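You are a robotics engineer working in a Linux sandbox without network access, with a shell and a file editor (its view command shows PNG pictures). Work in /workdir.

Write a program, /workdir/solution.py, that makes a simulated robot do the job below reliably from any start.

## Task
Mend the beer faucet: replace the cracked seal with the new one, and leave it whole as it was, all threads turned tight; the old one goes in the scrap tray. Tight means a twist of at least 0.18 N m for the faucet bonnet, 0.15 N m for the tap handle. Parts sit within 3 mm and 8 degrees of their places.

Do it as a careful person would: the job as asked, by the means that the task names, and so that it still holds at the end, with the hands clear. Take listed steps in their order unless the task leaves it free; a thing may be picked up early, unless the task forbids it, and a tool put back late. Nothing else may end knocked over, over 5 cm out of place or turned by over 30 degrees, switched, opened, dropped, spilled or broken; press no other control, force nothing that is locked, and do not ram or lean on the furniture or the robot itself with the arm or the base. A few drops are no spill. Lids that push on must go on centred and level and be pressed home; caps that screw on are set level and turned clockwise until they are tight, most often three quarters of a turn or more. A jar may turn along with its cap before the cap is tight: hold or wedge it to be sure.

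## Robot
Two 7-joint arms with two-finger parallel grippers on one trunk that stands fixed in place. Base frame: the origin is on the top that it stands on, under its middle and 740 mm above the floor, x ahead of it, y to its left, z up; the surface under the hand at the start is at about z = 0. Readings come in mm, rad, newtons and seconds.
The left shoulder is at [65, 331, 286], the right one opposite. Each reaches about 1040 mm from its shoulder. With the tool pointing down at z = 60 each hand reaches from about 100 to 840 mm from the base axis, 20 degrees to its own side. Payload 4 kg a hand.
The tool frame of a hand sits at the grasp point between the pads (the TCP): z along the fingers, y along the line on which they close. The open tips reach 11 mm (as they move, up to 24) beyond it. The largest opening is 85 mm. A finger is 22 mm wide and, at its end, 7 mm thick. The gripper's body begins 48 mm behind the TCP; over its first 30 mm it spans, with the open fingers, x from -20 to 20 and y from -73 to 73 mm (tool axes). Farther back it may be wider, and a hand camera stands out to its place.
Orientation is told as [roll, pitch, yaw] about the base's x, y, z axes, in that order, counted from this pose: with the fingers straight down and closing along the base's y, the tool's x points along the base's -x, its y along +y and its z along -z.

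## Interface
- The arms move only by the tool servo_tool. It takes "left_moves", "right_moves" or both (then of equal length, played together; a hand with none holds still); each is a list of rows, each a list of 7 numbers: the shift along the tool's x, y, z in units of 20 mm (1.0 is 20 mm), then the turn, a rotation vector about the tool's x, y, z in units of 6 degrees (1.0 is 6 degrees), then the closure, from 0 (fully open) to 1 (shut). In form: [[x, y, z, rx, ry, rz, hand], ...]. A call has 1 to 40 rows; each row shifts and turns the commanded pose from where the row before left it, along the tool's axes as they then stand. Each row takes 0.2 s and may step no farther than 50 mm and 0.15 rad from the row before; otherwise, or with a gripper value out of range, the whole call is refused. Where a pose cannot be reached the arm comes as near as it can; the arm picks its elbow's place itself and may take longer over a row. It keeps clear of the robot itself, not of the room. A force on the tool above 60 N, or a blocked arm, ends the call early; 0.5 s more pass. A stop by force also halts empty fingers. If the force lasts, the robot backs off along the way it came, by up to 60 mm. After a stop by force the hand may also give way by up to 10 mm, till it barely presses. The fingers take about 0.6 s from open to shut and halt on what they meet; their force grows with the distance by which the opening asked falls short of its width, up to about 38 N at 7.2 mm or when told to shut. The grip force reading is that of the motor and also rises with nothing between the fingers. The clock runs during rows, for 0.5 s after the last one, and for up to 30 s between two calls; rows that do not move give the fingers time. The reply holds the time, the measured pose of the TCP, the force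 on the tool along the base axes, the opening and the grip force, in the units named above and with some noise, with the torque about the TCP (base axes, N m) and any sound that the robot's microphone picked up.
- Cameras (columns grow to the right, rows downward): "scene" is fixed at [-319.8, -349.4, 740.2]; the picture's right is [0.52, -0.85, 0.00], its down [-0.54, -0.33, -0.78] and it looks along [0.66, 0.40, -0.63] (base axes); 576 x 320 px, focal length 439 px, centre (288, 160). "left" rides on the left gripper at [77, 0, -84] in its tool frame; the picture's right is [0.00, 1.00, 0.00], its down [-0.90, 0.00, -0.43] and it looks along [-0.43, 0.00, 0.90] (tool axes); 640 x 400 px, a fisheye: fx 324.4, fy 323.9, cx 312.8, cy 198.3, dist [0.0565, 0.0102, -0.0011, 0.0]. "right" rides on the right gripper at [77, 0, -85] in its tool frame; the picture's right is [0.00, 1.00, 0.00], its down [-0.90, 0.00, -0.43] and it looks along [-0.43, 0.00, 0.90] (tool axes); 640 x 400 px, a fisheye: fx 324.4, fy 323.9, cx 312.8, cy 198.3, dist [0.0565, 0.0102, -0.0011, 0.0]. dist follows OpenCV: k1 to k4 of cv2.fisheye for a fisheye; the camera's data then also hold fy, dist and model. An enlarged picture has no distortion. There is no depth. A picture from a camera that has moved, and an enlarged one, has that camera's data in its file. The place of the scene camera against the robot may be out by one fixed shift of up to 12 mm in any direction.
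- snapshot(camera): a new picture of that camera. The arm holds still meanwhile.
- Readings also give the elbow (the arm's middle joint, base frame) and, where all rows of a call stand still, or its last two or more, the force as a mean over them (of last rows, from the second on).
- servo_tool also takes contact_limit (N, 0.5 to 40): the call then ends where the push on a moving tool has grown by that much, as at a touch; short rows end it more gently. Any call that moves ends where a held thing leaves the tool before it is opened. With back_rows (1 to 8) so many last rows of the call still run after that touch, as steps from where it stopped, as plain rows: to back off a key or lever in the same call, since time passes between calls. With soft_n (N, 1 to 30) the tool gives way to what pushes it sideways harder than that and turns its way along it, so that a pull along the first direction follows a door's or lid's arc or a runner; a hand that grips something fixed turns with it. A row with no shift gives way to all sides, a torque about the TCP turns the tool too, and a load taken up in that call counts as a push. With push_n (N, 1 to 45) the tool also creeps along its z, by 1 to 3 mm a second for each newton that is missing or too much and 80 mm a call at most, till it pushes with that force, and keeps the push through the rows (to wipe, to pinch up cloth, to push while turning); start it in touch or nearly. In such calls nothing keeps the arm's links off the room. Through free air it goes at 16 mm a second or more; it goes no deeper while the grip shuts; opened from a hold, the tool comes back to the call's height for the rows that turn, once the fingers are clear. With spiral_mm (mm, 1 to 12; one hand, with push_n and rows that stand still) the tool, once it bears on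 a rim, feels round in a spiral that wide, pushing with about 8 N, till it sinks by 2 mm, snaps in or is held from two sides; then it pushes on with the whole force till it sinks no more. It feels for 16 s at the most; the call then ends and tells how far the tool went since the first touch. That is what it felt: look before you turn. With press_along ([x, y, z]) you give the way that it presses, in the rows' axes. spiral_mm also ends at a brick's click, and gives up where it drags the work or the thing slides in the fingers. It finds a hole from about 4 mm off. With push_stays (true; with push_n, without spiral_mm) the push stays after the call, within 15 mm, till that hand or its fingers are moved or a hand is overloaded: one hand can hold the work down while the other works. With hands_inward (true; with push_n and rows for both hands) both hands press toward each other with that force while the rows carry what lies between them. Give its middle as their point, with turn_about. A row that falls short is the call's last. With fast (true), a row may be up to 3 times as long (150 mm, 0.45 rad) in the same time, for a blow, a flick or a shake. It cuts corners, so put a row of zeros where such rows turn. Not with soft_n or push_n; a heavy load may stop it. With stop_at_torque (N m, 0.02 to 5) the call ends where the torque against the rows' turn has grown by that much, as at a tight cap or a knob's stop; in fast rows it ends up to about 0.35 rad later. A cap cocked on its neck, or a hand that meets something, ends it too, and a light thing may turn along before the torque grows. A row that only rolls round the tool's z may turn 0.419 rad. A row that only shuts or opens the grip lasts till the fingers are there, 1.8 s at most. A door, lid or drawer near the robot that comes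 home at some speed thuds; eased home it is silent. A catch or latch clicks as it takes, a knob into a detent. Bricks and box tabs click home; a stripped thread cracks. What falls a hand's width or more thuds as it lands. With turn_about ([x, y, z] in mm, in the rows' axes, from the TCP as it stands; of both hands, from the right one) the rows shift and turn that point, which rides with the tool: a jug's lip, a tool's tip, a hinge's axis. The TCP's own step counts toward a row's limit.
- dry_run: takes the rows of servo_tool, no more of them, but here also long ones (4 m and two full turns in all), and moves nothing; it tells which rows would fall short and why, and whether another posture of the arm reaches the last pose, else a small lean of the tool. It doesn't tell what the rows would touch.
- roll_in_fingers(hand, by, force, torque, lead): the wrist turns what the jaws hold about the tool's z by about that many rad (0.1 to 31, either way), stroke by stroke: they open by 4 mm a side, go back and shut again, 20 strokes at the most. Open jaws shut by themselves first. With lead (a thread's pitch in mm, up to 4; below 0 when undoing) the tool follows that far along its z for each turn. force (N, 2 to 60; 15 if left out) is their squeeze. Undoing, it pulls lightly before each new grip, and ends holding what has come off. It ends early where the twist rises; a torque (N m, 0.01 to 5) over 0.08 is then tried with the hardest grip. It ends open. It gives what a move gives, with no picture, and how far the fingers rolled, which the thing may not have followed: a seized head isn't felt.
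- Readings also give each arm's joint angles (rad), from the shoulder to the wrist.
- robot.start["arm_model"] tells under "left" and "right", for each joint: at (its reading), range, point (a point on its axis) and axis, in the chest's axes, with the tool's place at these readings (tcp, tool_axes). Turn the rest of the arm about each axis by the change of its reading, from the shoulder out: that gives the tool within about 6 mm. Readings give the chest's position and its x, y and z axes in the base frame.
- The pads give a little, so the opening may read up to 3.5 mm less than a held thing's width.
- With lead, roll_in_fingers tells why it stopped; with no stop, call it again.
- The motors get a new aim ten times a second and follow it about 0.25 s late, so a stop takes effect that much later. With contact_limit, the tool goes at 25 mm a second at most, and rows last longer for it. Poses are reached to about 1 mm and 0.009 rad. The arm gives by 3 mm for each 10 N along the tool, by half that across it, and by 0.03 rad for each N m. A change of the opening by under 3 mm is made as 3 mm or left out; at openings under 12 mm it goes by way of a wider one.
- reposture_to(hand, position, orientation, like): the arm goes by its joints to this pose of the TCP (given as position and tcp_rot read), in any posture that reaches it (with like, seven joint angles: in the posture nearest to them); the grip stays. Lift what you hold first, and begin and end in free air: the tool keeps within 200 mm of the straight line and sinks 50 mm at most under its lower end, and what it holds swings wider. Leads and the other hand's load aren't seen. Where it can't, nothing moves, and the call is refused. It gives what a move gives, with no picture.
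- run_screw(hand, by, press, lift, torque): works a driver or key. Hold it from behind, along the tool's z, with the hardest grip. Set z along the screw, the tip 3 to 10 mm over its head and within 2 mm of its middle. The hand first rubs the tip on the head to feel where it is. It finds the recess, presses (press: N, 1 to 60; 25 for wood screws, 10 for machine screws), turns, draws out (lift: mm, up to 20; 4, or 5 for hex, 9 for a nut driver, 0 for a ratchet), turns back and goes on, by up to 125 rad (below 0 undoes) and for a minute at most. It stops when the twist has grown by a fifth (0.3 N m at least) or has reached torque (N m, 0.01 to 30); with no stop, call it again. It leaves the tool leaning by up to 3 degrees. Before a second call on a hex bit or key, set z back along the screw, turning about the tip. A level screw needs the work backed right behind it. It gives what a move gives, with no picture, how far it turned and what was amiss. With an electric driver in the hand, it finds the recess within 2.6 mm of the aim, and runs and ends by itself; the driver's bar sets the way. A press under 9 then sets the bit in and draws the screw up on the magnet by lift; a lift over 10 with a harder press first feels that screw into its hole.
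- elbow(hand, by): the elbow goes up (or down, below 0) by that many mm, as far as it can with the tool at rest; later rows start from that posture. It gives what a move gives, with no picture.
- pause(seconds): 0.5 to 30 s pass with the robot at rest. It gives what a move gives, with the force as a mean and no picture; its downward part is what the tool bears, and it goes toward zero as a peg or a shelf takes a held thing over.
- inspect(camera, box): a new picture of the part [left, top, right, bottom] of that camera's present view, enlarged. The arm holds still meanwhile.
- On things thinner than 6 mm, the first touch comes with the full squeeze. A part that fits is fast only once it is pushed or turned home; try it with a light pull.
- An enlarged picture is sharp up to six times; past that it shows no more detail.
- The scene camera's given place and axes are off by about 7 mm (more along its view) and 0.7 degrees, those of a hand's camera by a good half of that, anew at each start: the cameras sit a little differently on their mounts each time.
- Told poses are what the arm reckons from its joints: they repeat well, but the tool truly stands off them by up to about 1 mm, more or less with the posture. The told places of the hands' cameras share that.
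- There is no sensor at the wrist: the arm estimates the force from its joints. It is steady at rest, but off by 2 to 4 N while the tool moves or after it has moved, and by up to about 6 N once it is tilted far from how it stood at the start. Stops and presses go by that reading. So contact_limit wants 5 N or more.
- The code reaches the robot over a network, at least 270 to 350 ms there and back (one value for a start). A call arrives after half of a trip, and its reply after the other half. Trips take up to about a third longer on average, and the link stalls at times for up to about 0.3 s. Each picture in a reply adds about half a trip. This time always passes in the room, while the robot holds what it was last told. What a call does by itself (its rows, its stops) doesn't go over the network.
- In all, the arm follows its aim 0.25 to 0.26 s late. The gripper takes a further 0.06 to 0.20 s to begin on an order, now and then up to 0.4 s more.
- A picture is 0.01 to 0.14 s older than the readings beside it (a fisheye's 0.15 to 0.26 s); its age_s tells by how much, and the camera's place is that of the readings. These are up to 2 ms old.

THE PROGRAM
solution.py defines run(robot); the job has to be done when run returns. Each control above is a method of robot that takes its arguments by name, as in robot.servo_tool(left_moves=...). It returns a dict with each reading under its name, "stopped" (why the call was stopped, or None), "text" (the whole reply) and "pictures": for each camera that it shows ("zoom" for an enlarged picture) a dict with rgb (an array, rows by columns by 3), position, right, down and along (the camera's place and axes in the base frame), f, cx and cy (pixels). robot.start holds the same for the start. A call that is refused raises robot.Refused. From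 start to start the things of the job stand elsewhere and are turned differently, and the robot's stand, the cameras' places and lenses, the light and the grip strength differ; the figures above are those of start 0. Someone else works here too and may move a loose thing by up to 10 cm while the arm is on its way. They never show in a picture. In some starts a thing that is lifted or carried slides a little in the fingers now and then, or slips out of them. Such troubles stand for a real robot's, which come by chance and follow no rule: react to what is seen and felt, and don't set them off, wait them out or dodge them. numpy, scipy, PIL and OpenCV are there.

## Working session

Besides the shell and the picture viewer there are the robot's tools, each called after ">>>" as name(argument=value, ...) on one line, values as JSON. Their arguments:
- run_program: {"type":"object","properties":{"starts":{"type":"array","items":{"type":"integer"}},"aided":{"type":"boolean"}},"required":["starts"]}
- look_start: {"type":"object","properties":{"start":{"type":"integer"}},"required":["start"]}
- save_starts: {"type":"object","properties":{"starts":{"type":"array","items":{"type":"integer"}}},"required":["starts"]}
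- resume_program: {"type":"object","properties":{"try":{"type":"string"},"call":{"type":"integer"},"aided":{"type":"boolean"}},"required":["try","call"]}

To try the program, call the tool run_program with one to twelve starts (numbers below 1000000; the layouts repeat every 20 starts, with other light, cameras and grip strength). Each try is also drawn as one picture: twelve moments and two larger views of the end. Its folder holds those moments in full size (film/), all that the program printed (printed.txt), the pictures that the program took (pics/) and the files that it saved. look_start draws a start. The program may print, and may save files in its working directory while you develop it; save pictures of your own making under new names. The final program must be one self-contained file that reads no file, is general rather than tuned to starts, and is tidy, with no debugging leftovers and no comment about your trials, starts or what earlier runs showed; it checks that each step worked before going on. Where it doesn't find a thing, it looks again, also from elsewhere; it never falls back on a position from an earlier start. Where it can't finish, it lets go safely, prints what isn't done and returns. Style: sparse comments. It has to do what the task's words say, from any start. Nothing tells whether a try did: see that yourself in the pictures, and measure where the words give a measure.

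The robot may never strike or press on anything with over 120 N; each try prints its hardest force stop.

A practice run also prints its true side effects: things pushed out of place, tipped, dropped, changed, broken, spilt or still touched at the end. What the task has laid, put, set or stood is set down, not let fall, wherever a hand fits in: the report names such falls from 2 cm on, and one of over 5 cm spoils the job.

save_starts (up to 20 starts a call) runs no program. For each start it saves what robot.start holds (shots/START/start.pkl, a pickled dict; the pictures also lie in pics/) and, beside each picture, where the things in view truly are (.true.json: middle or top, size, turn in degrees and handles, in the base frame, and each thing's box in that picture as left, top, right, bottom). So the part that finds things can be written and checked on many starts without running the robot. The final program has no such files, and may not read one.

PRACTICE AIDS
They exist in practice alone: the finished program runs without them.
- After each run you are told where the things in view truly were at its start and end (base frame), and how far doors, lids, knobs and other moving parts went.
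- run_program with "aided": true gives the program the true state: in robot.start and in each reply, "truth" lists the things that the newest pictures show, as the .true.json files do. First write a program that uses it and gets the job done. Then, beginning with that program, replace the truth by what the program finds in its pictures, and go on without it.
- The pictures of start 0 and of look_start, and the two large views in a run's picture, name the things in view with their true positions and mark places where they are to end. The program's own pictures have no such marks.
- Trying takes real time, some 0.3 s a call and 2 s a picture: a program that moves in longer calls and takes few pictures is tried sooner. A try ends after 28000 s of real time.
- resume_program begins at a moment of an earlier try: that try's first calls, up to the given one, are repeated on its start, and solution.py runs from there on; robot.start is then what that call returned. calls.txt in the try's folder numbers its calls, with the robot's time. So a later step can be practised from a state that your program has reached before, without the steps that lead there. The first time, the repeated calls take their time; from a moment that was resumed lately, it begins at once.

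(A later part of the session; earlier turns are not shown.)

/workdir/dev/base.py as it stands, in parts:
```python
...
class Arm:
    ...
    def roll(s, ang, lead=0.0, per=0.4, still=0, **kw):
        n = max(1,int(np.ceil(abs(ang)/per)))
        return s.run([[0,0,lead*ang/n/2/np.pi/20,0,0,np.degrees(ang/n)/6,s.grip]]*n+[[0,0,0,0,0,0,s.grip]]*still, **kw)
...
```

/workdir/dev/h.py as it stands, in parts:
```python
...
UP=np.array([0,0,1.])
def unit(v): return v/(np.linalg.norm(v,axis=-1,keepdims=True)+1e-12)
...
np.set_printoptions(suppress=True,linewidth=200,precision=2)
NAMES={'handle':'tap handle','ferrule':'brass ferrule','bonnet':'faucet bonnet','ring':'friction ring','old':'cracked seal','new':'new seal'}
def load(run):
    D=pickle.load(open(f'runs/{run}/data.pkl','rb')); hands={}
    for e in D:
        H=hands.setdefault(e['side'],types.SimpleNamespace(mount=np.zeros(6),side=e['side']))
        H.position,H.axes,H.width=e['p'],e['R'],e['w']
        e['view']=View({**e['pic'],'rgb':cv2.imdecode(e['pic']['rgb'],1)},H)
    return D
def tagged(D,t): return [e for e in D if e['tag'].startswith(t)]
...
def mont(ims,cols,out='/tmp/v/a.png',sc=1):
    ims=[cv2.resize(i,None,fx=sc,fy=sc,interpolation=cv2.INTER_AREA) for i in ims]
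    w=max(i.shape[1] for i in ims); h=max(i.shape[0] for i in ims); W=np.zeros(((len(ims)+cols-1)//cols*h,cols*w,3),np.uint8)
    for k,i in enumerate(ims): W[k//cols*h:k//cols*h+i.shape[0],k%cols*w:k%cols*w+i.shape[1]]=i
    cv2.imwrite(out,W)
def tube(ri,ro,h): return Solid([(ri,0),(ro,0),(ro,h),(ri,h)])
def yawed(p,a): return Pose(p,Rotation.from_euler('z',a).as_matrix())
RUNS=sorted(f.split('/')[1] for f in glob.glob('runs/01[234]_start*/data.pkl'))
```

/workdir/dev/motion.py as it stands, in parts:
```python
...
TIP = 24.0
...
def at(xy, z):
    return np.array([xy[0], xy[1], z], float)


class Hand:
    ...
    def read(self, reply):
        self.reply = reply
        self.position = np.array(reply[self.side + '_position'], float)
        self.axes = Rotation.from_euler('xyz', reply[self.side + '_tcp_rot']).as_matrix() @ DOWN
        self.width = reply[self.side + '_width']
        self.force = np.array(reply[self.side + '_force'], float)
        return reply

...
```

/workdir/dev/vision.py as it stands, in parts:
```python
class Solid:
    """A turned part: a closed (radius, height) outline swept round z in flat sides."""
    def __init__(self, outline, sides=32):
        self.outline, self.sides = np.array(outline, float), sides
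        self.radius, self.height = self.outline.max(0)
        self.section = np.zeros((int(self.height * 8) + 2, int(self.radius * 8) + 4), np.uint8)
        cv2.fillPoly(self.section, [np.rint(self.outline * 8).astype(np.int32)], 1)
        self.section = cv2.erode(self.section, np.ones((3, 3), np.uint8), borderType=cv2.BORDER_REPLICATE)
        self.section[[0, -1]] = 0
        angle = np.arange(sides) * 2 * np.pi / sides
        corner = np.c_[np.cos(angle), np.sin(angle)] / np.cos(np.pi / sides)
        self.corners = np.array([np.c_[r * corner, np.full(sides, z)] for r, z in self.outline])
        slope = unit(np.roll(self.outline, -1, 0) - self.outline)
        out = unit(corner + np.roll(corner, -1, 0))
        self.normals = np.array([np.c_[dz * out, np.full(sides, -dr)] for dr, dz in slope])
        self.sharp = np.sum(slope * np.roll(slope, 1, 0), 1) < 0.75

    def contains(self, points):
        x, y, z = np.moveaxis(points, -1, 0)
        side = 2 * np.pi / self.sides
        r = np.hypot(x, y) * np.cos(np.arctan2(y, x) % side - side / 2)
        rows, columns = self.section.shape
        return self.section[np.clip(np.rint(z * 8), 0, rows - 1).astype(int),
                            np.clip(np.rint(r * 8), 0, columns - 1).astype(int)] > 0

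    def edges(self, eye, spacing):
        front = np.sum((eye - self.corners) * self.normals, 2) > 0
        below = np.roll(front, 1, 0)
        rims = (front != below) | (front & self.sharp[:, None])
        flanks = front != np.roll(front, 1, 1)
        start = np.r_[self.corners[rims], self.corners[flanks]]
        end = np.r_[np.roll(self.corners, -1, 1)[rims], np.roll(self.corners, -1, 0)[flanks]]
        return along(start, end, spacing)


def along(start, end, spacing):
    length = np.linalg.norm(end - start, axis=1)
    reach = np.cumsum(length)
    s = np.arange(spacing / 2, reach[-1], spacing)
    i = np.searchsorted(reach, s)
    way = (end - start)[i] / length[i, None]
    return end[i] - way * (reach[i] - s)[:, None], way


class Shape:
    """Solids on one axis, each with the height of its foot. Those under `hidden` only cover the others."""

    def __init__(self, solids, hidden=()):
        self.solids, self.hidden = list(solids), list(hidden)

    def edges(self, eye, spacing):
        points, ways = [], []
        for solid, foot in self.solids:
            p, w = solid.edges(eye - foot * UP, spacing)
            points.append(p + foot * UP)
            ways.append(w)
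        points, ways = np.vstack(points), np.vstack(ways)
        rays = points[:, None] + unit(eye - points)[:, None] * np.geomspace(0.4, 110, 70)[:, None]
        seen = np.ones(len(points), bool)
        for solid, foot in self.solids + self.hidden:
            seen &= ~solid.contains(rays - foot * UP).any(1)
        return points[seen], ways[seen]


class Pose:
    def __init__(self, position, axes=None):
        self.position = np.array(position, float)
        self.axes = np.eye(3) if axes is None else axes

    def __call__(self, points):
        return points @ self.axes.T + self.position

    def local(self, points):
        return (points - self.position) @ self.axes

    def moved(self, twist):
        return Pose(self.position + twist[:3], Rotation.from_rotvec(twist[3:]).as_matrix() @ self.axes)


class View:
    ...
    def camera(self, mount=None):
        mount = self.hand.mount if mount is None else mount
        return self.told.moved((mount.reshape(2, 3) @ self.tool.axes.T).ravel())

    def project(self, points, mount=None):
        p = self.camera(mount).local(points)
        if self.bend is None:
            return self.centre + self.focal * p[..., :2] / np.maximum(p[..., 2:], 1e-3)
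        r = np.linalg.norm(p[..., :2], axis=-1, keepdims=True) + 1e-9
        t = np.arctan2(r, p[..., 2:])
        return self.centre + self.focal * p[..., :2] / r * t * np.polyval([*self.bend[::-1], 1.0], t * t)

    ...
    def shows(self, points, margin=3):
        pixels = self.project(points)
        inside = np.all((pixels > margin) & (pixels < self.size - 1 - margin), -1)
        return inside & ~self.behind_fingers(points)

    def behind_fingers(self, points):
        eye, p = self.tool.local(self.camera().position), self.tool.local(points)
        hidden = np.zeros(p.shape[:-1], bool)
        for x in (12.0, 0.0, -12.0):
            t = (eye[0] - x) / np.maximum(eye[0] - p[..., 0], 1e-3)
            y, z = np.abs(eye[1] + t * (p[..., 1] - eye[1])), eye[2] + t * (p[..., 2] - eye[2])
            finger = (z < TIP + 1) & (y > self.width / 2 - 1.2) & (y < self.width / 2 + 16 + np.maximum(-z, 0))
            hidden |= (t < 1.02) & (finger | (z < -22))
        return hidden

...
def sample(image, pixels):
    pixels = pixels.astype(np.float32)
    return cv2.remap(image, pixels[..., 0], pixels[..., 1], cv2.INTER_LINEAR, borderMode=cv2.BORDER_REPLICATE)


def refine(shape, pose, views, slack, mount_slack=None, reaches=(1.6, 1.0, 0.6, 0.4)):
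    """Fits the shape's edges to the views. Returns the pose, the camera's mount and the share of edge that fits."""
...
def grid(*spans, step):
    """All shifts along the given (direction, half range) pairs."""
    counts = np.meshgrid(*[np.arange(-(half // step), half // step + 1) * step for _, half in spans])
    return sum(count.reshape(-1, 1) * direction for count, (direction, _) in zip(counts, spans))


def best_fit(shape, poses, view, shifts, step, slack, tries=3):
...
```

View /tmp/v/a.png

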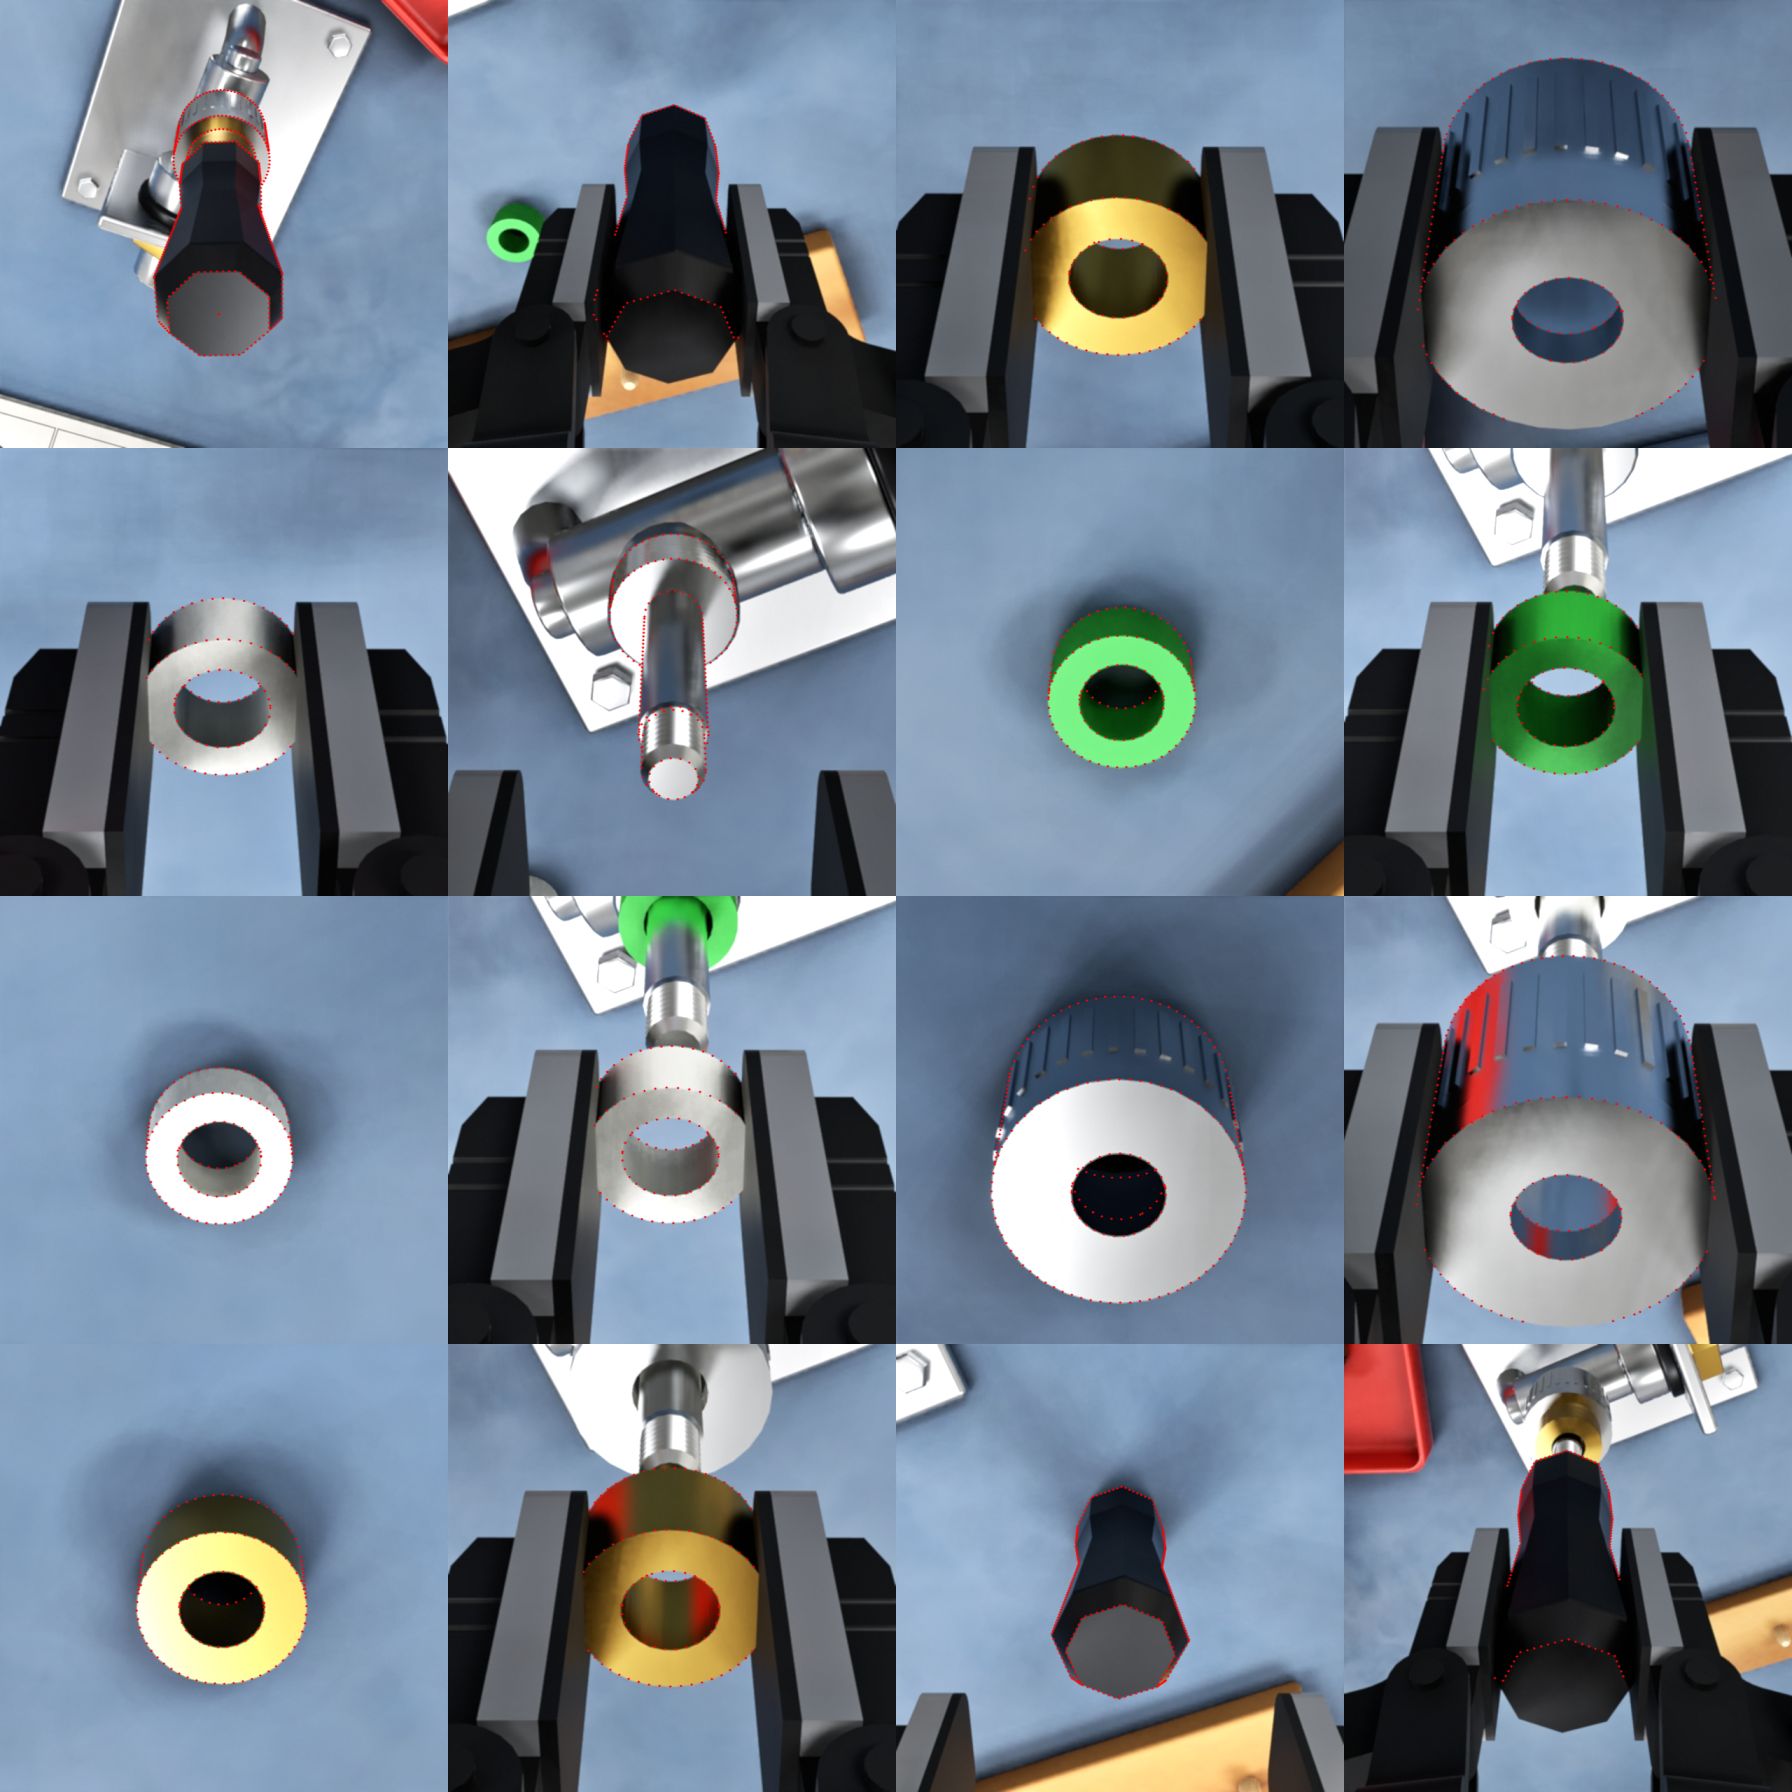

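```bash
cd /workdir
python3 - <<'E'
s=open('/workdir/dev/vision.py').read()
old=s[s.index("    def edges(self, eye, spacing):\n        points, ways = [], []"):s.index("class Pose")]
new='''    def open_to(self, eye, points):
        rays = points[:, None] + unit(eye - points)[:, None] * np.geomspace(0.4, 110, 70)[:, None]
        covered = [PARTS[name].contains(rays - foot * UP).any(1) for name, foot in self.all.items()]
        return ~np.any(covered, 0)

    def edges(self, eye, spacing):
        points, ways = [], []
        for name, foot in self.shown.items():
            p, w = PARTS[name].edges(eye - foot * UP, spacing)
            points.append(p + foot * UP)
            ways.append(w)
        points, ways = np.vstack(points), np.vstack(ways)
        seen = self.open_to(eye, points)
        return points[seen], ways[seen]

    def faces(self, eye, name):
        solid = PARTS[name]
        points = solid.middles + self.all[name] * UP
        area = solid.areas * np.sum(unit(eye - points) * solid.normals, 2)
        points, area = points[area > 0], area[area > 0]
        seen = self.open_to(eye, points)
        return points[seen], area[seen]


'''
s=s.replace(old,new)
s=s.replace('''    """Solids on one axis, each with the height of its foot. Those under `hidden` only cover the others."""

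    def __init__(self, solids, hidden=()):
        self.solids, self.hidden = list(solids), list(hidden)
''','''    """Parts on one axis, each with the height of its foot. Those in `others` only cover the rest."""

    def __init__(self, shown, others=()):
        self.shown, self.all = shown, {**dict(others), **shown}
''')
s=s.replace('''        self.sharp = np.sum''','''        sides_middle = (self.corners + np.roll(self.corners, -1, 1)) / 2
        self.middles = (sides_middle + np.roll(sides_middle, -1, 0)) / 2
        self.areas = np.linalg.norm(self.middles - sides_middle, axis=2) * np.linalg.norm(self.middles[..., :2], axis=2)
        self.sharp = np.sum''')
s=s.replace('''def along(start''','''def tube(inner, outer, height):
    return Solid([(inner, 0), (outer, 0), (outer, height), (inner, height)])


PARTS = {
    'stem': Solid([(0, 60), (10.3, 60), (10.3, 68.7), (4.47, 68.7), (4.47, 103.3), (3.95, 103.3), (3.95, 112.3),
                   (3, 114), (0, 114)]),
    'cracked seal': tube(5.27, 9.15, 9),
    'new seal': tube(5.27, 9.15, 9),
    'friction ring': tube(5.25, 9.12, 8),
    'bonnet': Solid([(11.5, 0), (14.7, 0), (14.7, 26), (5.46, 26), (5.46, 22), (11.5, 22)]),
    'ferrule': tube(5.27, 10.5, 12),
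    'handle': Solid([(4, 0), (11.03, 0), (11.03, 14), (9.67, 26), (13.27, 62), (10.22, 68), (0, 68), (0, 14), (4, 14)], 8),
}


def along(start''')
s=s.replace('''            finger = (z < TIP + 1) & (y > self.width / 2 - 1.2) & (y < self.width / 2 + 16 + np.maximum(-z, 0))
            hidden |= (t < 1.02) & (finger | (z < -22))''','''            inner = (self.width / 2 - 1.2) * np.minimum((z + 70) / 45, 1)
            hidden |= (t < 1.02) & (z < TIP + 1) & (y > inner) & (y < self.width / 2 + 16 + np.maximum(-z, 0))''')
open('/workdir/dev/vision.py','w').write(s)
s=open('/workdir/dev/h.py').read()
s=s.replace("def tube(ri,ro,h): return Solid([(ri,0),(ro,0),(ro,h),(ri,h)])\n","")
s+='''KEY={'handle':'handle','ferrule':'ferrule','bonnet':'bonnet','ring':'friction ring','old':'cracked seal','new':'new seal'}
X,Y,Z=np.eye(3)
def true_pose(e,k):
    t=e['truth'][NAMES[k]]; return yawed(np.array(t['centre'])-[0,0,PARTS[KEY[k]].height/2],np.radians(t['yaw']))
def quick_cal(D):
    E=tagged(D,'faucet'); H=E[0]['view'].hand; F=true_pose(E[0],'handle'); F.position[2]=0
    S=Shape({'handle':102,'ferrule':90,'bonnet':64}); A=[];B=[]
    for e in E:
        q,s=best_fit(S,[F],e['view'],grid((X,12),(Y,12),(Z,12),step=1.5),1.5,np.diag([2,2,2,0,0,.05])); A.append(np.c_[-e['R'],np.eye(3)[:,:2]]); B.append(q.position)
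    x=np.linalg.lstsq(np.vstack(A),np.concatenate(B),rcond=None)[0]; H.mount=np.r_[x[:3],0,0,0]; F.position[:2]=x[3:]
    F,H.mount,s=refine(S,F,[e['view'] for e in E+tagged(D,'survey')[4:]],np.diag([2,2,.1,0,0,.05]),np.diag([3,3,3,.006,.006,.006]))
    return F,H.mount,s
def calibrated(run):
    D=load(run)
    try: C=pickle.load(open('/tmp/cal.pkl','rb'))
    except Exception: C={}
    if run not in C: F,m,s=quick_cal(D); C[run]=(F.position,F.axes,m,s); pickle.dump(C,open('/tmp/cal.pkl','wb'))
    p,a,m,s=C[run]; tagged(D,'faucet')[0]['view'].hand.mount=m
    return D,Pose(p,a)
'''
open('/workdir/dev/h.py','w').write(s)
E
cat > /tmp/t3.py <<'E'
exec(open('dev/h.py').read())
import collections
C=collections.defaultdict(list)
def lg(rgb):
    l=np.log(rgb.astype(np.float32)+6); return np.stack([l[...,0]-l[...,1],l[...,2]-l[...,1],l.mean(-1)],-1)
for r in RUNS:
    D,F=calibrated(r); H=tagged(D,'faucet')[0]['view'].hand
    G=grid((X,160),(Y,200),step=8)+[230,0,0]
    def table(v):
        p=G[v.shows(G)]
        return np.median(lg(sample(v.rgb,v.project(p)[None])[0]),0) if len(p)>30 else None
    T=np.array([table(e['view']) for e in tagged(D,'survey')])
    print(r,F.position,H.mount[:3],np.degrees(H.mount[3:]),'table',T.mean(0),T.std(0))
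    for e in D:
        v=e['view']
        if v.hand is not H or v.bend is None or e['tag'].startswith('survey'): continue
        tb=table(v)
        if tb is None: continue
        C['table'].append([*(tb-T.mean(0)),1]); tb[:2]=T.mean(0)[:2]
        for k in KEY:
            if NAMES[k] not in e['truth']: continue
            q=true_pose(e,k)
            if q.position[2]>6 or not v.shows(q.position+Z*5,30) or e['truth'][NAMES[k]]['tilt']>5: continue
            S=Shape({KEY[k]:0}); q,s=best_fit(S,[q],v,grid((X,4),(Y,4),step=1),1,np.diag([2,2,.5,0,0,.05]))
            p,a=S.faces(q.local(v.camera().position),KEY[k]); c=lg(sample(v.rgb,v.project(q(p))[None])[0])-tb; top=p[:,2]>PARTS[KEY[k]].height-.1
            if s>.4:
                C[k+' top'].append([*np.median(c[top],0),s])
                if (~top).any(): C[k+' side'].append([*np.median(c[~top],0),s])
        t=e['truth'].get('scrap')
        if t and v.shows(np.array(t['top']),30): C['tray'].append([*(np.median(lg(sample(v.rgb,v.project(t['top']+grid((X,25),(Y,25),step=5))[None])[0]),0)-tb),1])
        for n in ('peg block','small teal tile','long brown tile'):
            t=e['truth'].get(n)
            if t and v.shows(np.array(t['centre']),30): C[n].append([*(np.median(lg(sample(v.rgb,v.project(t['centre']+Z*(0 if 'peg' in n else 6)+grid((X,6),(Y,6),step=3))[None])[0]),0)-tb),1])
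for k in sorted(C): a=np.array(C[k]); print('%-16s'%k,len(a),*[np.percentile(a[:,i],[2,50,98]) for i in range(4)])
E
time python3 /tmp/t3.py
```

```text
013_start1 [173.5   -9.79  -0.01] [0.61 1.61 3.09] [ 0.01 -0.22  0.09] table [-0.15  0.15  4.94] [0.01 0.   0.03]
013_start3 [ 221.88 -159.39    0.  ] [-2.61  2.38  2.79] [-0.05  0.07 -0.06] table [-0.16  0.15  5.07] [0.02 0.02 0.04]
014_start10 [222.9   40.42  -0.01] [-3.86 -2.11  1.79] [-0.33 -0.28  0.29] table [-0.21  0.2   4.89] [0.   0.01 0.03]
014_start11 [222.73  40.23   0.  ] [1.19 4.05 2.04] [0.11 0.12 0.55] table [-0.18  0.21  4.93] [0.   0.   0.04]
014_start12 [172.57  -9.83  -0.01] [ 0.84 -4.62 -7.83] [-0.13  0.18 -0.41] table [-0.17  0.15  4.64] [0.   0.   0.06]
014_start13 [340.58  76.67  -0.01] [-0.19  2.59  2.02] [-0.13  0.09  0.44] table [-0.22  0.2   4.85] [0.01 0.   0.06]
014_start15 [338.94  77.52  -0.  ] [-3.87  3.62  1.93] [ 0.23 -0.16 -0.08] table [-0.17  0.19  4.91] [0.   0.   0.05]
014_start17 [173.19 -10.14   0.  ] [ 1.89  3.21 -0.69] [-0.11  0.09 -0.05] table [-0.2   0.17  4.83] [0.   0.   0.03]
014_start2 [340.54  77.4    0.  ] [ 2.08 -3.65 -7.18] [-0.39 -0.17  0.01] table [-0.21  0.2   4.78] [0.   0.   0.04]
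014_start4 [ 222.55 -160.47    0.  ] [-1.8   1.56  0.66] [ 0.08 -0.61 -0.11] table [-0.2   0.19  4.83] [0.06 0.03 0.04]
014_start6 [222.84  40.54  -0.  ] [-1.23 -0.09  9.11] [-0.11 -0.08 -0.22] table [-0.22  0.2   4.98] [0.01 0.02 0.07]
014_start7 [339.5   76.47  -0.  ] [ 4.06 -5.91 -1.71] [ 0.02  0.07 -0.01] table [-0.16  0.2   4.86] [0.02 0.01 0.03]
014_start8 [172.23  -8.63  -0.  ] [ 2.34 -0.19 -8.58] [-0.14  0.04  0.21] table [-0.19  0.16  4.86] [0.   0.   0.07]
014_start9 [222.89  39.17  -0.  ] [ 3.85  0.5  -0.35] [-0.13 -0.31  0.05] table [-0.18  0.17  4.98] [0.   0.   0.05]
bonnet side      33 [-0.08  0.07  0.16] [-0.18 -0.04  0.08] [-1.06 -0.87 -0.26] [0.62 0.81 0.93]
bonnet top       33 [0.11 0.17 0.22] [-0.21 -0.18 -0.12] [-0.09  0.24  0.76] [0.62 0.81 0.93]
ferrule side     39 [0.16 0.25 0.5 ] [-1.18 -0.74 -0.3 ] [-1.82 -1.53 -0.63] [0.62 0.83 0.98]
ferrule top      39 [0.15 0.37 0.49] [-1.23 -0.81 -0.12] [-0.72  0.04  0.67] [0.62 0.83 0.98]
handle side      42 [-0.1   0.04  0.17] [-0.08  0.01  0.12] [-2.31 -1.8  -1.35] [0.83 0.95 1.  ]
handle top       42 [0.   0.16 0.2 ] [-0.23 -0.14  0.19] [-2.34 -0.86  0.07] [0.83 0.95 1.  ]
long brown tile  12 [0.42 0.58 0.66] [-0.52 -0.44 -0.31] [-0.09 -0.    0.4 ] [1. 1. 1.]
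new side         17 [-1.55 -1.39 -0.85] [-1.71 -1.37 -1.  ] [-1.9  -1.46 -0.89] [0.72 0.92 0.99]
new top          17 [-0.7  -0.65 -0.5 ] [-0.96 -0.85 -0.72] [-0.04  0.06  0.16] [0.72 0.92 0.99]
old side         27 [0.76 0.91 1.02] [-0.79 -0.64 -0.4 ] [-2.16 -1.73 -1.25] [0.71 0.91 1.  ]
old top          27 [0.43 0.5  0.56] [-0.61 -0.54 -0.49] [-0.29 -0.12 -0.01] [0.71 0.91 1.  ]
peg block        21 [0.44 0.48 0.54] [-0.72 -0.66 -0.61] [-0.29 -0.08  0.08] [1. 1. 1.]
ring side        29 [0.1  0.16 0.19] [-0.22 -0.18 -0.15] [-0.4   0.03  0.23] [0.64 0.84 0.98]
ring top         29 [0.15 0.18 0.22] [-0.2  -0.17 -0.15] [0.53 0.65 0.92] [0.64 0.84 0.98]
small teal tile  1 [-0.55 -0.55 -0.55] [-0.15 -0.15 -0.15] [-0.12 -0.12 -0.12] [1. 1. 1.]
table            91 [-0.06  0.    0.05] [-0.06 -0.    0.03] [-0.14 -0.01  0.14] [1. 1. 1.]
tray             42 [0.9  1.28 1.54] [-0.34 -0.27 -0.21] [-0.56 -0.31  0.05] [1. 1. 1.]
real	0m36.882s
user	0m35.674s
sys	0m1.392s
```

```bash
cd /workdir && cat > /tmp/t4.py <<'E'
exec(open('dev/h.py').read())
D,F=calibrated('014_start9'); a=np.radians(true_pose(tagged(D,'faucet')[0],'handle').axes[0,0]*0+D[8]['truth']['tap handle']['yaw']+90)
B=yawed(F.position,a); ims=[]; s=3
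for i,z in ((5,5),(7,5),(9,83),(11,83),(9,50),(11,50)):
    v=D[i]['view']; xs=np.arange(-60,110,1/s); ys=np.arange(-70,70,1/s); U,V=np.meshgrid(xs,ys)
    r=sample(v.rgb,v.project(B(np.stack([U,V,U*0+z],-1))))[:,:,::-1].copy(); g=r.copy()
    for u in range(-60,110,20): x=int((u+60)*s); cv2.line(g,(x,0),(x,999),(0,0,255)); cv2.putText(r,str(u),(x-8,410),0,0.4,(0,255,255))
    for u in range(-60,70,20): y=int((u+70)*s); cv2.line(g,(0,y),(999,y),(0,0,255)); cv2.putText(r,str(u),(2,y),0,0.4,(0,255,255))
    r=cv2.addWeighted(r,.75,g,.25,0); cv2.putText(r,'z=%d'%z,(40,14),0,.5,(0,255,255)); ims.append(r)
mont(ims,3)
E
python3 /tmp/t4.py
```

```text
(no output)
```

View /tmp/v/a.png

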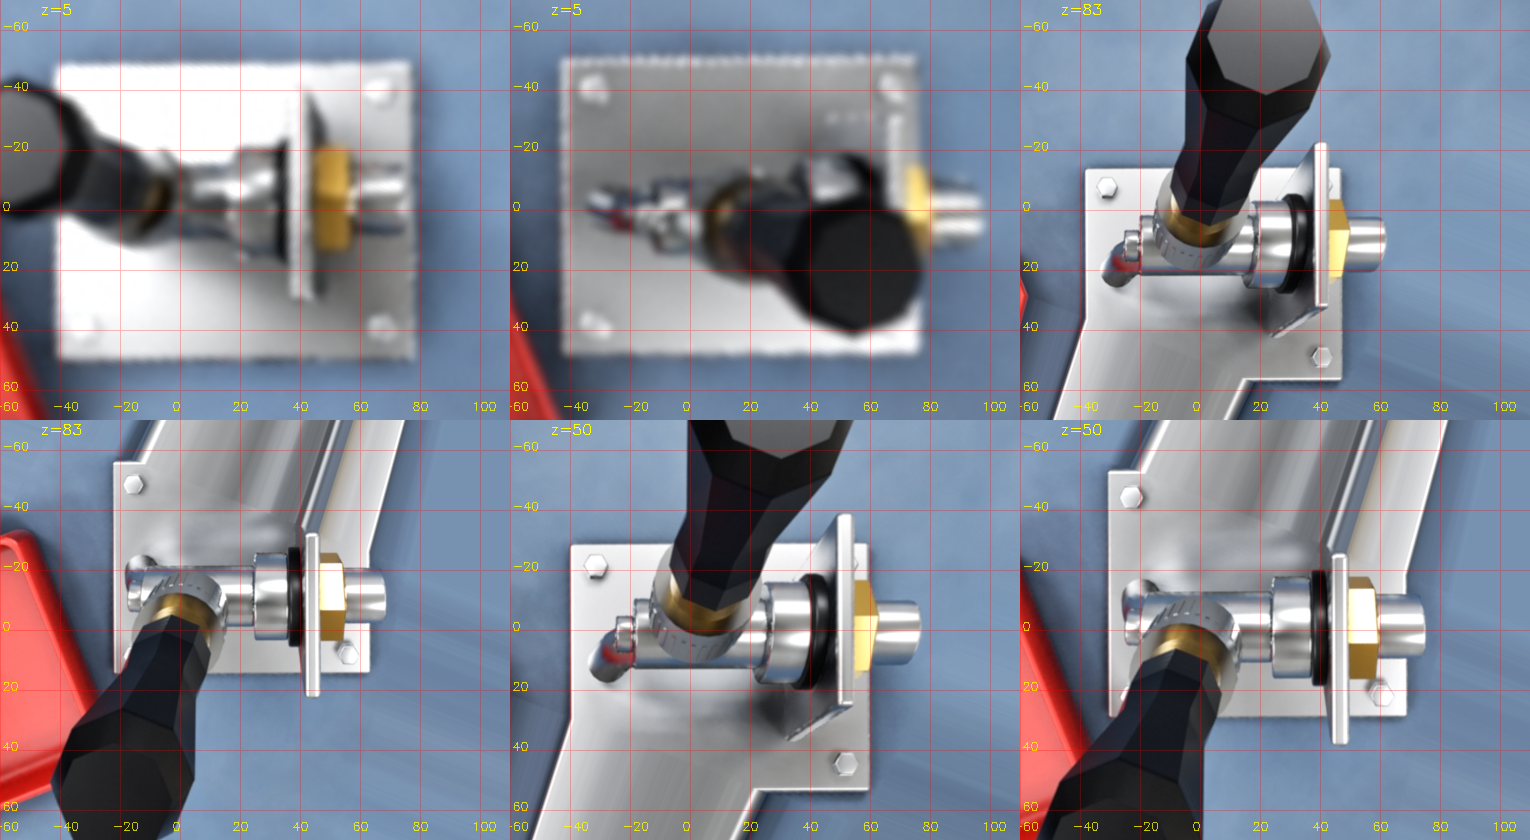

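```bash
cd /workdir
for s in 14 16 5; do echo == $s; head -1 runs/012_start$s/printed.txt | cut -c1-150; grep -E "new|TROUB" runs/012_start$s/printed.txt | head -4 | cut -c1-150; tail -1 runs/012_start$s/printed.txt | cut -c1-150; done; python3 - <<'E'
import json,glob
for n in range(20):
    T={}
    for f in glob.glob(f'/workdir/shots/{n}/pics/*.true.json'):
        d=json.load(open(f)); d=d if isinstance(d,list) else d.get('things',d)
        for t in d: T[t['name']]=t
    g=lambda k:[int(v) for v in T[k].get('centre',T[k].get('top'))[:2]] if k in T else None
    print(n,g('tap handle'),'seal',g('new seal'),'tray',g('scrap tray'))
E
```

```text
== 14
[ 1.429  0.232  0.744  1.506 -0.154  1.466  0.883]
new seal [ 77. -41.   5.]
{'stopped': None, 'every row is in reach': '', 'pictures': {}}
== 16
[ 1.632  0.286  1.056  1.513 -0.253  1.489  0.995]
new seal [34. 83.  5.]
{'stopped': None, 'every row is in reach': '', 'pictures': {}}
== 5
[-1.548 -0.972 -1.049  1.482 -0.946  2.047 -3.056]
new seal [  14. -157.    5.]
{'stopped': None, 'right hand would fall short': 'row 2, 3 (row 2: joint 6, 7 at its end (1 is at the shoulder); short by 245.0 mm and 0.0 rad; anothe
0 [223, 40] seal [149, -122] tray [294, 171]
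1 [173, -10] seal [231, -106] tray None
2 [340, 77] seal [403, 67] tray [506, 88]
3 [223, -160] seal [71, -187] tray None
4 [223, -160] seal [51, -183] tray None
5 [223, -160] seal [14, -157] tray None
6 [223, 40] seal [180, -85] tray [280, 192]
7 [340, 77] seal [307, -84] tray [428, 190]
8 [173, -10] seal [43, -111] tray [209, 174]
9 [223, 40] seal [253, -86] tray None
10 [223, 40] seal [328, 16] tray [283, 171]
11 [223, 40] seal [93, 73] tray [249, 215]
12 [173, -10] seal [177, 66] tray [218, 163]
13 [340, 77] seal [209, -57] tray [464, -17]
14 [223, 40] seal [77, -41] tray None
15 [340, 77] seal [335, 227] tray [470, -14]
16 [173, -10] seal [34, 83] tray [275, 146]
17 [173, -10] seal [147, -78] tray None
18 [223, 40] seal [337, 11] tray None
19 [223, 40] seal [347, -53] tray [210, 213]
```

```bash
cd /workdir && cat > /tmp/t5.py <<'E'
exec(open('dev/h.py').read())
for r in RUNS:
    D,F=calibrated(r); out=[]; st={}; hs=[]
    for e in D:
        tg=e['tag'].split(); v=e['view']
        if tg[0] in('stack','done') and tg[1]!='handle':
            others={KEY[k]:true_pose(e,k).position[2] for k in KEY if NAMES[k] in e['truth'] and np.linalg.norm(true_pose(e,k).position[:2]-F.position[:2])<4 and k!='handle' and e['truth'][NAMES[k]]['centre'][2]<110}
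            q,s=best_fit(Shape({'stem':0},others),[F],v,grid((X,2),(Y,2),step=.5),.5,np.diag([1,1,.05,0,0,0]),1); out.append([*(q.position-F.position)[:2]@v.tool.axes[:2,:2],s])
            if tg[1]!='bare':
                k=KEY[tg[1]]; o={a:b for a,b in others.items() if a!=k}; o['stem']=0; t=true_pose(e,tg[1])
                q,s=best_fit(Shape({k:0},{a:b-t.position[2] for a,b in o.items()}),[Pose(at(F.position,t.position[2]))],v,grid((X,1),(Y,1),(Z,10),step=.7),.7,np.diag([.6,.6,2,.02,.02,0])); hs.append([q.position[2]-t.position[2],s])
    o=np.array(out); h=np.array(hs)
    if len(h): print(r,'stem mean',o[:,:2].mean(0),'sd',o[:,:2].std(0),'max',abs(o[:,:2]).max(0),'share',o[:,2].min().round(2),'| dz',h[:,0].round(1),'share',h[:,1].min().round(2))
    ih=[]
    for e in D:
        tg=e['tag'].split(); v=e['view']
        if tg[0] in('held','over') and e['w']>5:
            k=KEY[tg[1]]; T=v.tool; t=true_pose(e,tg[1]); z0={'handle':57,'bonnet':29}.get(k,25.5)
            poses=[Pose(T(np.array([0,0,z0-PARTS[k].height/2]))-(A:=Rotation.from_rotvec(T.axes[:,1]*a).as_matrix()@Rotation.from_euler('z',b).as_matrix())[:,2]*PARTS[k].height/2,A) for a in (-.2,-.1,0,.1,.2) for b in ((0,.26,.52) if k=='handle' else (0,))]
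            sl=np.diag([2,.7,2,.02,.1,.15]); sl=np.c_[sl[:,:3]@T.axes.T,sl[:,3:]@T.axes.T]
            t0=time.time(); q,s=best_fit(Shape({k:0}),poses,v,grid((T.axes[:,0],8),(T.axes[:,2],8),step=1),1,sl)
            ih.append([*T.local(q.position),*np.degrees(T.axes.T@q.axes[:,2])[:2],s,time.time()-t0])
    ih=np.array(ih); print('   x',ih[:,0].round(1),'y',ih[:,1].round(1)); print('   tilt',ih[:,3].round(1),'share',ih[:,5].round(2))
E
time python3 /tmp/t5.py 2>&1 | cut -c1-190; grep -h -o "the commanded pose.*" runs/0{05,06,07,08,09,10,11}*/printed.txt | cut -c1-260 | sort | uniq -c | sort -rn | head
```

```text
013_start1 stem mean [ 0.29 -0.  ] sd [0.1  0.11] max [0.45 0.2 ] share 0.75 | dz [ 0.3  1.3  1.3 -0.5 -0.4  1.4  0.7 -0.3] share 0.89
   x [0.2 0.2 1.  1.5 0.4 0.5 1.4 1.1 0.2] y [-0.4 -0.  -0.2  0.4  0.1  0.1  0.3  0.3 -0.2]
   tilt [-0.   0.1 -0.8  0.3  0.6  0.7 -0.2  0.3 -0.2] share [0.99 1.   0.94 0.95 0.98 0.98 0.96 1.   0.95]
013_start3 stem mean [ 0.25 -0.24] sd [0.1  0.09] max [0.37 0.36] share 0.75 | dz [-0.   0.9  1.  -0.2 -0.3  1.3  0.3 -0.8] share 0.85
   x [-1.2 -0.1 -0.8  0.4 -0.6 -0.4 -0.8 -1.6 -0.7] y [-0.4 -0.5 -0.4  0.5  0.1  0.1  0.3 -0.   0.8]
   tilt [ 0.5 -0.2 -0.2 -2.5  0.4  0.2 -0.2 -0.  -0.4] share [0.96 0.96 0.96 0.94 0.97 0.97 0.96 0.97 0.89]
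014_start10 stem mean [-0.09  0.14] sd [0.12 0.16] max [0.26 0.51] share 0.77 | dz [ 0.2  1.2  1.4  0.  -0.2  1.4  0.9 -0.3] share 0.86
   x [-0.3 -0.8  1.3  0.1 -0.9  1.   0.8  0.  -0.3] y [-0.5  0.1 -0.1  0.3  0.3 -0.2 -0.3  0.1  1.2]
   tilt [ 0.   0.1 -1.4  0.6  0.1 -0.  -0.2 -0.1  0. ] share [0.95 0.99 0.93 0.94 0.96 0.94 0.94 1.   0.93]
014_start11 stem mean [-0.1   0.04] sd [0.09 0.09] max [0.21 0.16] share 0.77 | dz [0.8 1.9 1.  0.2 0.  1.5 1.2 0.2] share 0.89
   x [ 0.3 -0.6  1.2  1.1  0.9  0.8  0.9  0.6  0.3] y [-0.3 -0.2  0.4  0.3 -0.4 -0.2 -0.  -0.  -1. ]
   tilt [ 0.   0.2  0.2  0.6  0.7  0.2 -0.1  0.2  0. ] share [0.95 0.91 0.96 0.85 0.98 0.93 0.94 0.88 0.95]
014_start12 stem mean [ 0.21 -0.07] sd [0.15 0.12] max [0.37 0.25] share 0.74 | dz [ 0.4  1.6  0.8 -0.3 -0.2  2.   1.1 -0.4] share 0.85
   x [-0.3 -0.1  1.4  0.4  1.1  1.3  1.4  0.3 -0.5] y [-1.  -0.4 -0.5 -0.2 -0.7 -0.3 -0.5 -0.7 -0.9]
   tilt [ 0.4  0.3 -0.2  0.3  0.9  0.3  0.   0.4 -0.1] share [0.89 0.96 0.96 0.87 0.88 0.89 0.96 0.93 0.93]
014_start13 stem mean [-0.15 -0.09] sd [0.16 0.13] max [0.54 0.34] share 0.65 | dz [ 1.1  2.   2.1 -0.   0.8  1.6  1.4  0.3] share 0.88
   x [ 0.9  0.6  1.8  2.3  1.3  0.9  0.8 -0.1  0.6] y [-0.1  0.4  0.1  0.2  0.2 -0.1 -0.2 -0.3 -0.6]
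   tilt [ 0.6  0.5 -1.5  0.5  0.3  0.5  0.1  0.5  0.1] share [0.86 0.99 0.95 0.94 0.88 0.94 0.94 0.97 0.87]
Traceback (most recent call last):
  File "/tmp/t5.py", line 23, in <module>
    ih=np.array(ih); print('   x',ih[:,0].round(1),'y',ih[:,1].round(1)); print('   tilt',ih[:,3].round(1),'share',ih[:,5].round(2))
                                  ~~^^^^^
IndexError: too many indices for array: array is 1-dimensional, but 2 were indexed
      3 the commanded pose now lies on the row's line, as far along as the tool got"]
      3 the commanded pose now lies on the row's line, as far along as the tool got
      2 the commanded pose is now the measured one']
      2 the commanded pose is now the measured one
      1 the commanded pose is now the measured on']
real	0m13.377s
user	0m12.831s
sys	0m0.617s
```

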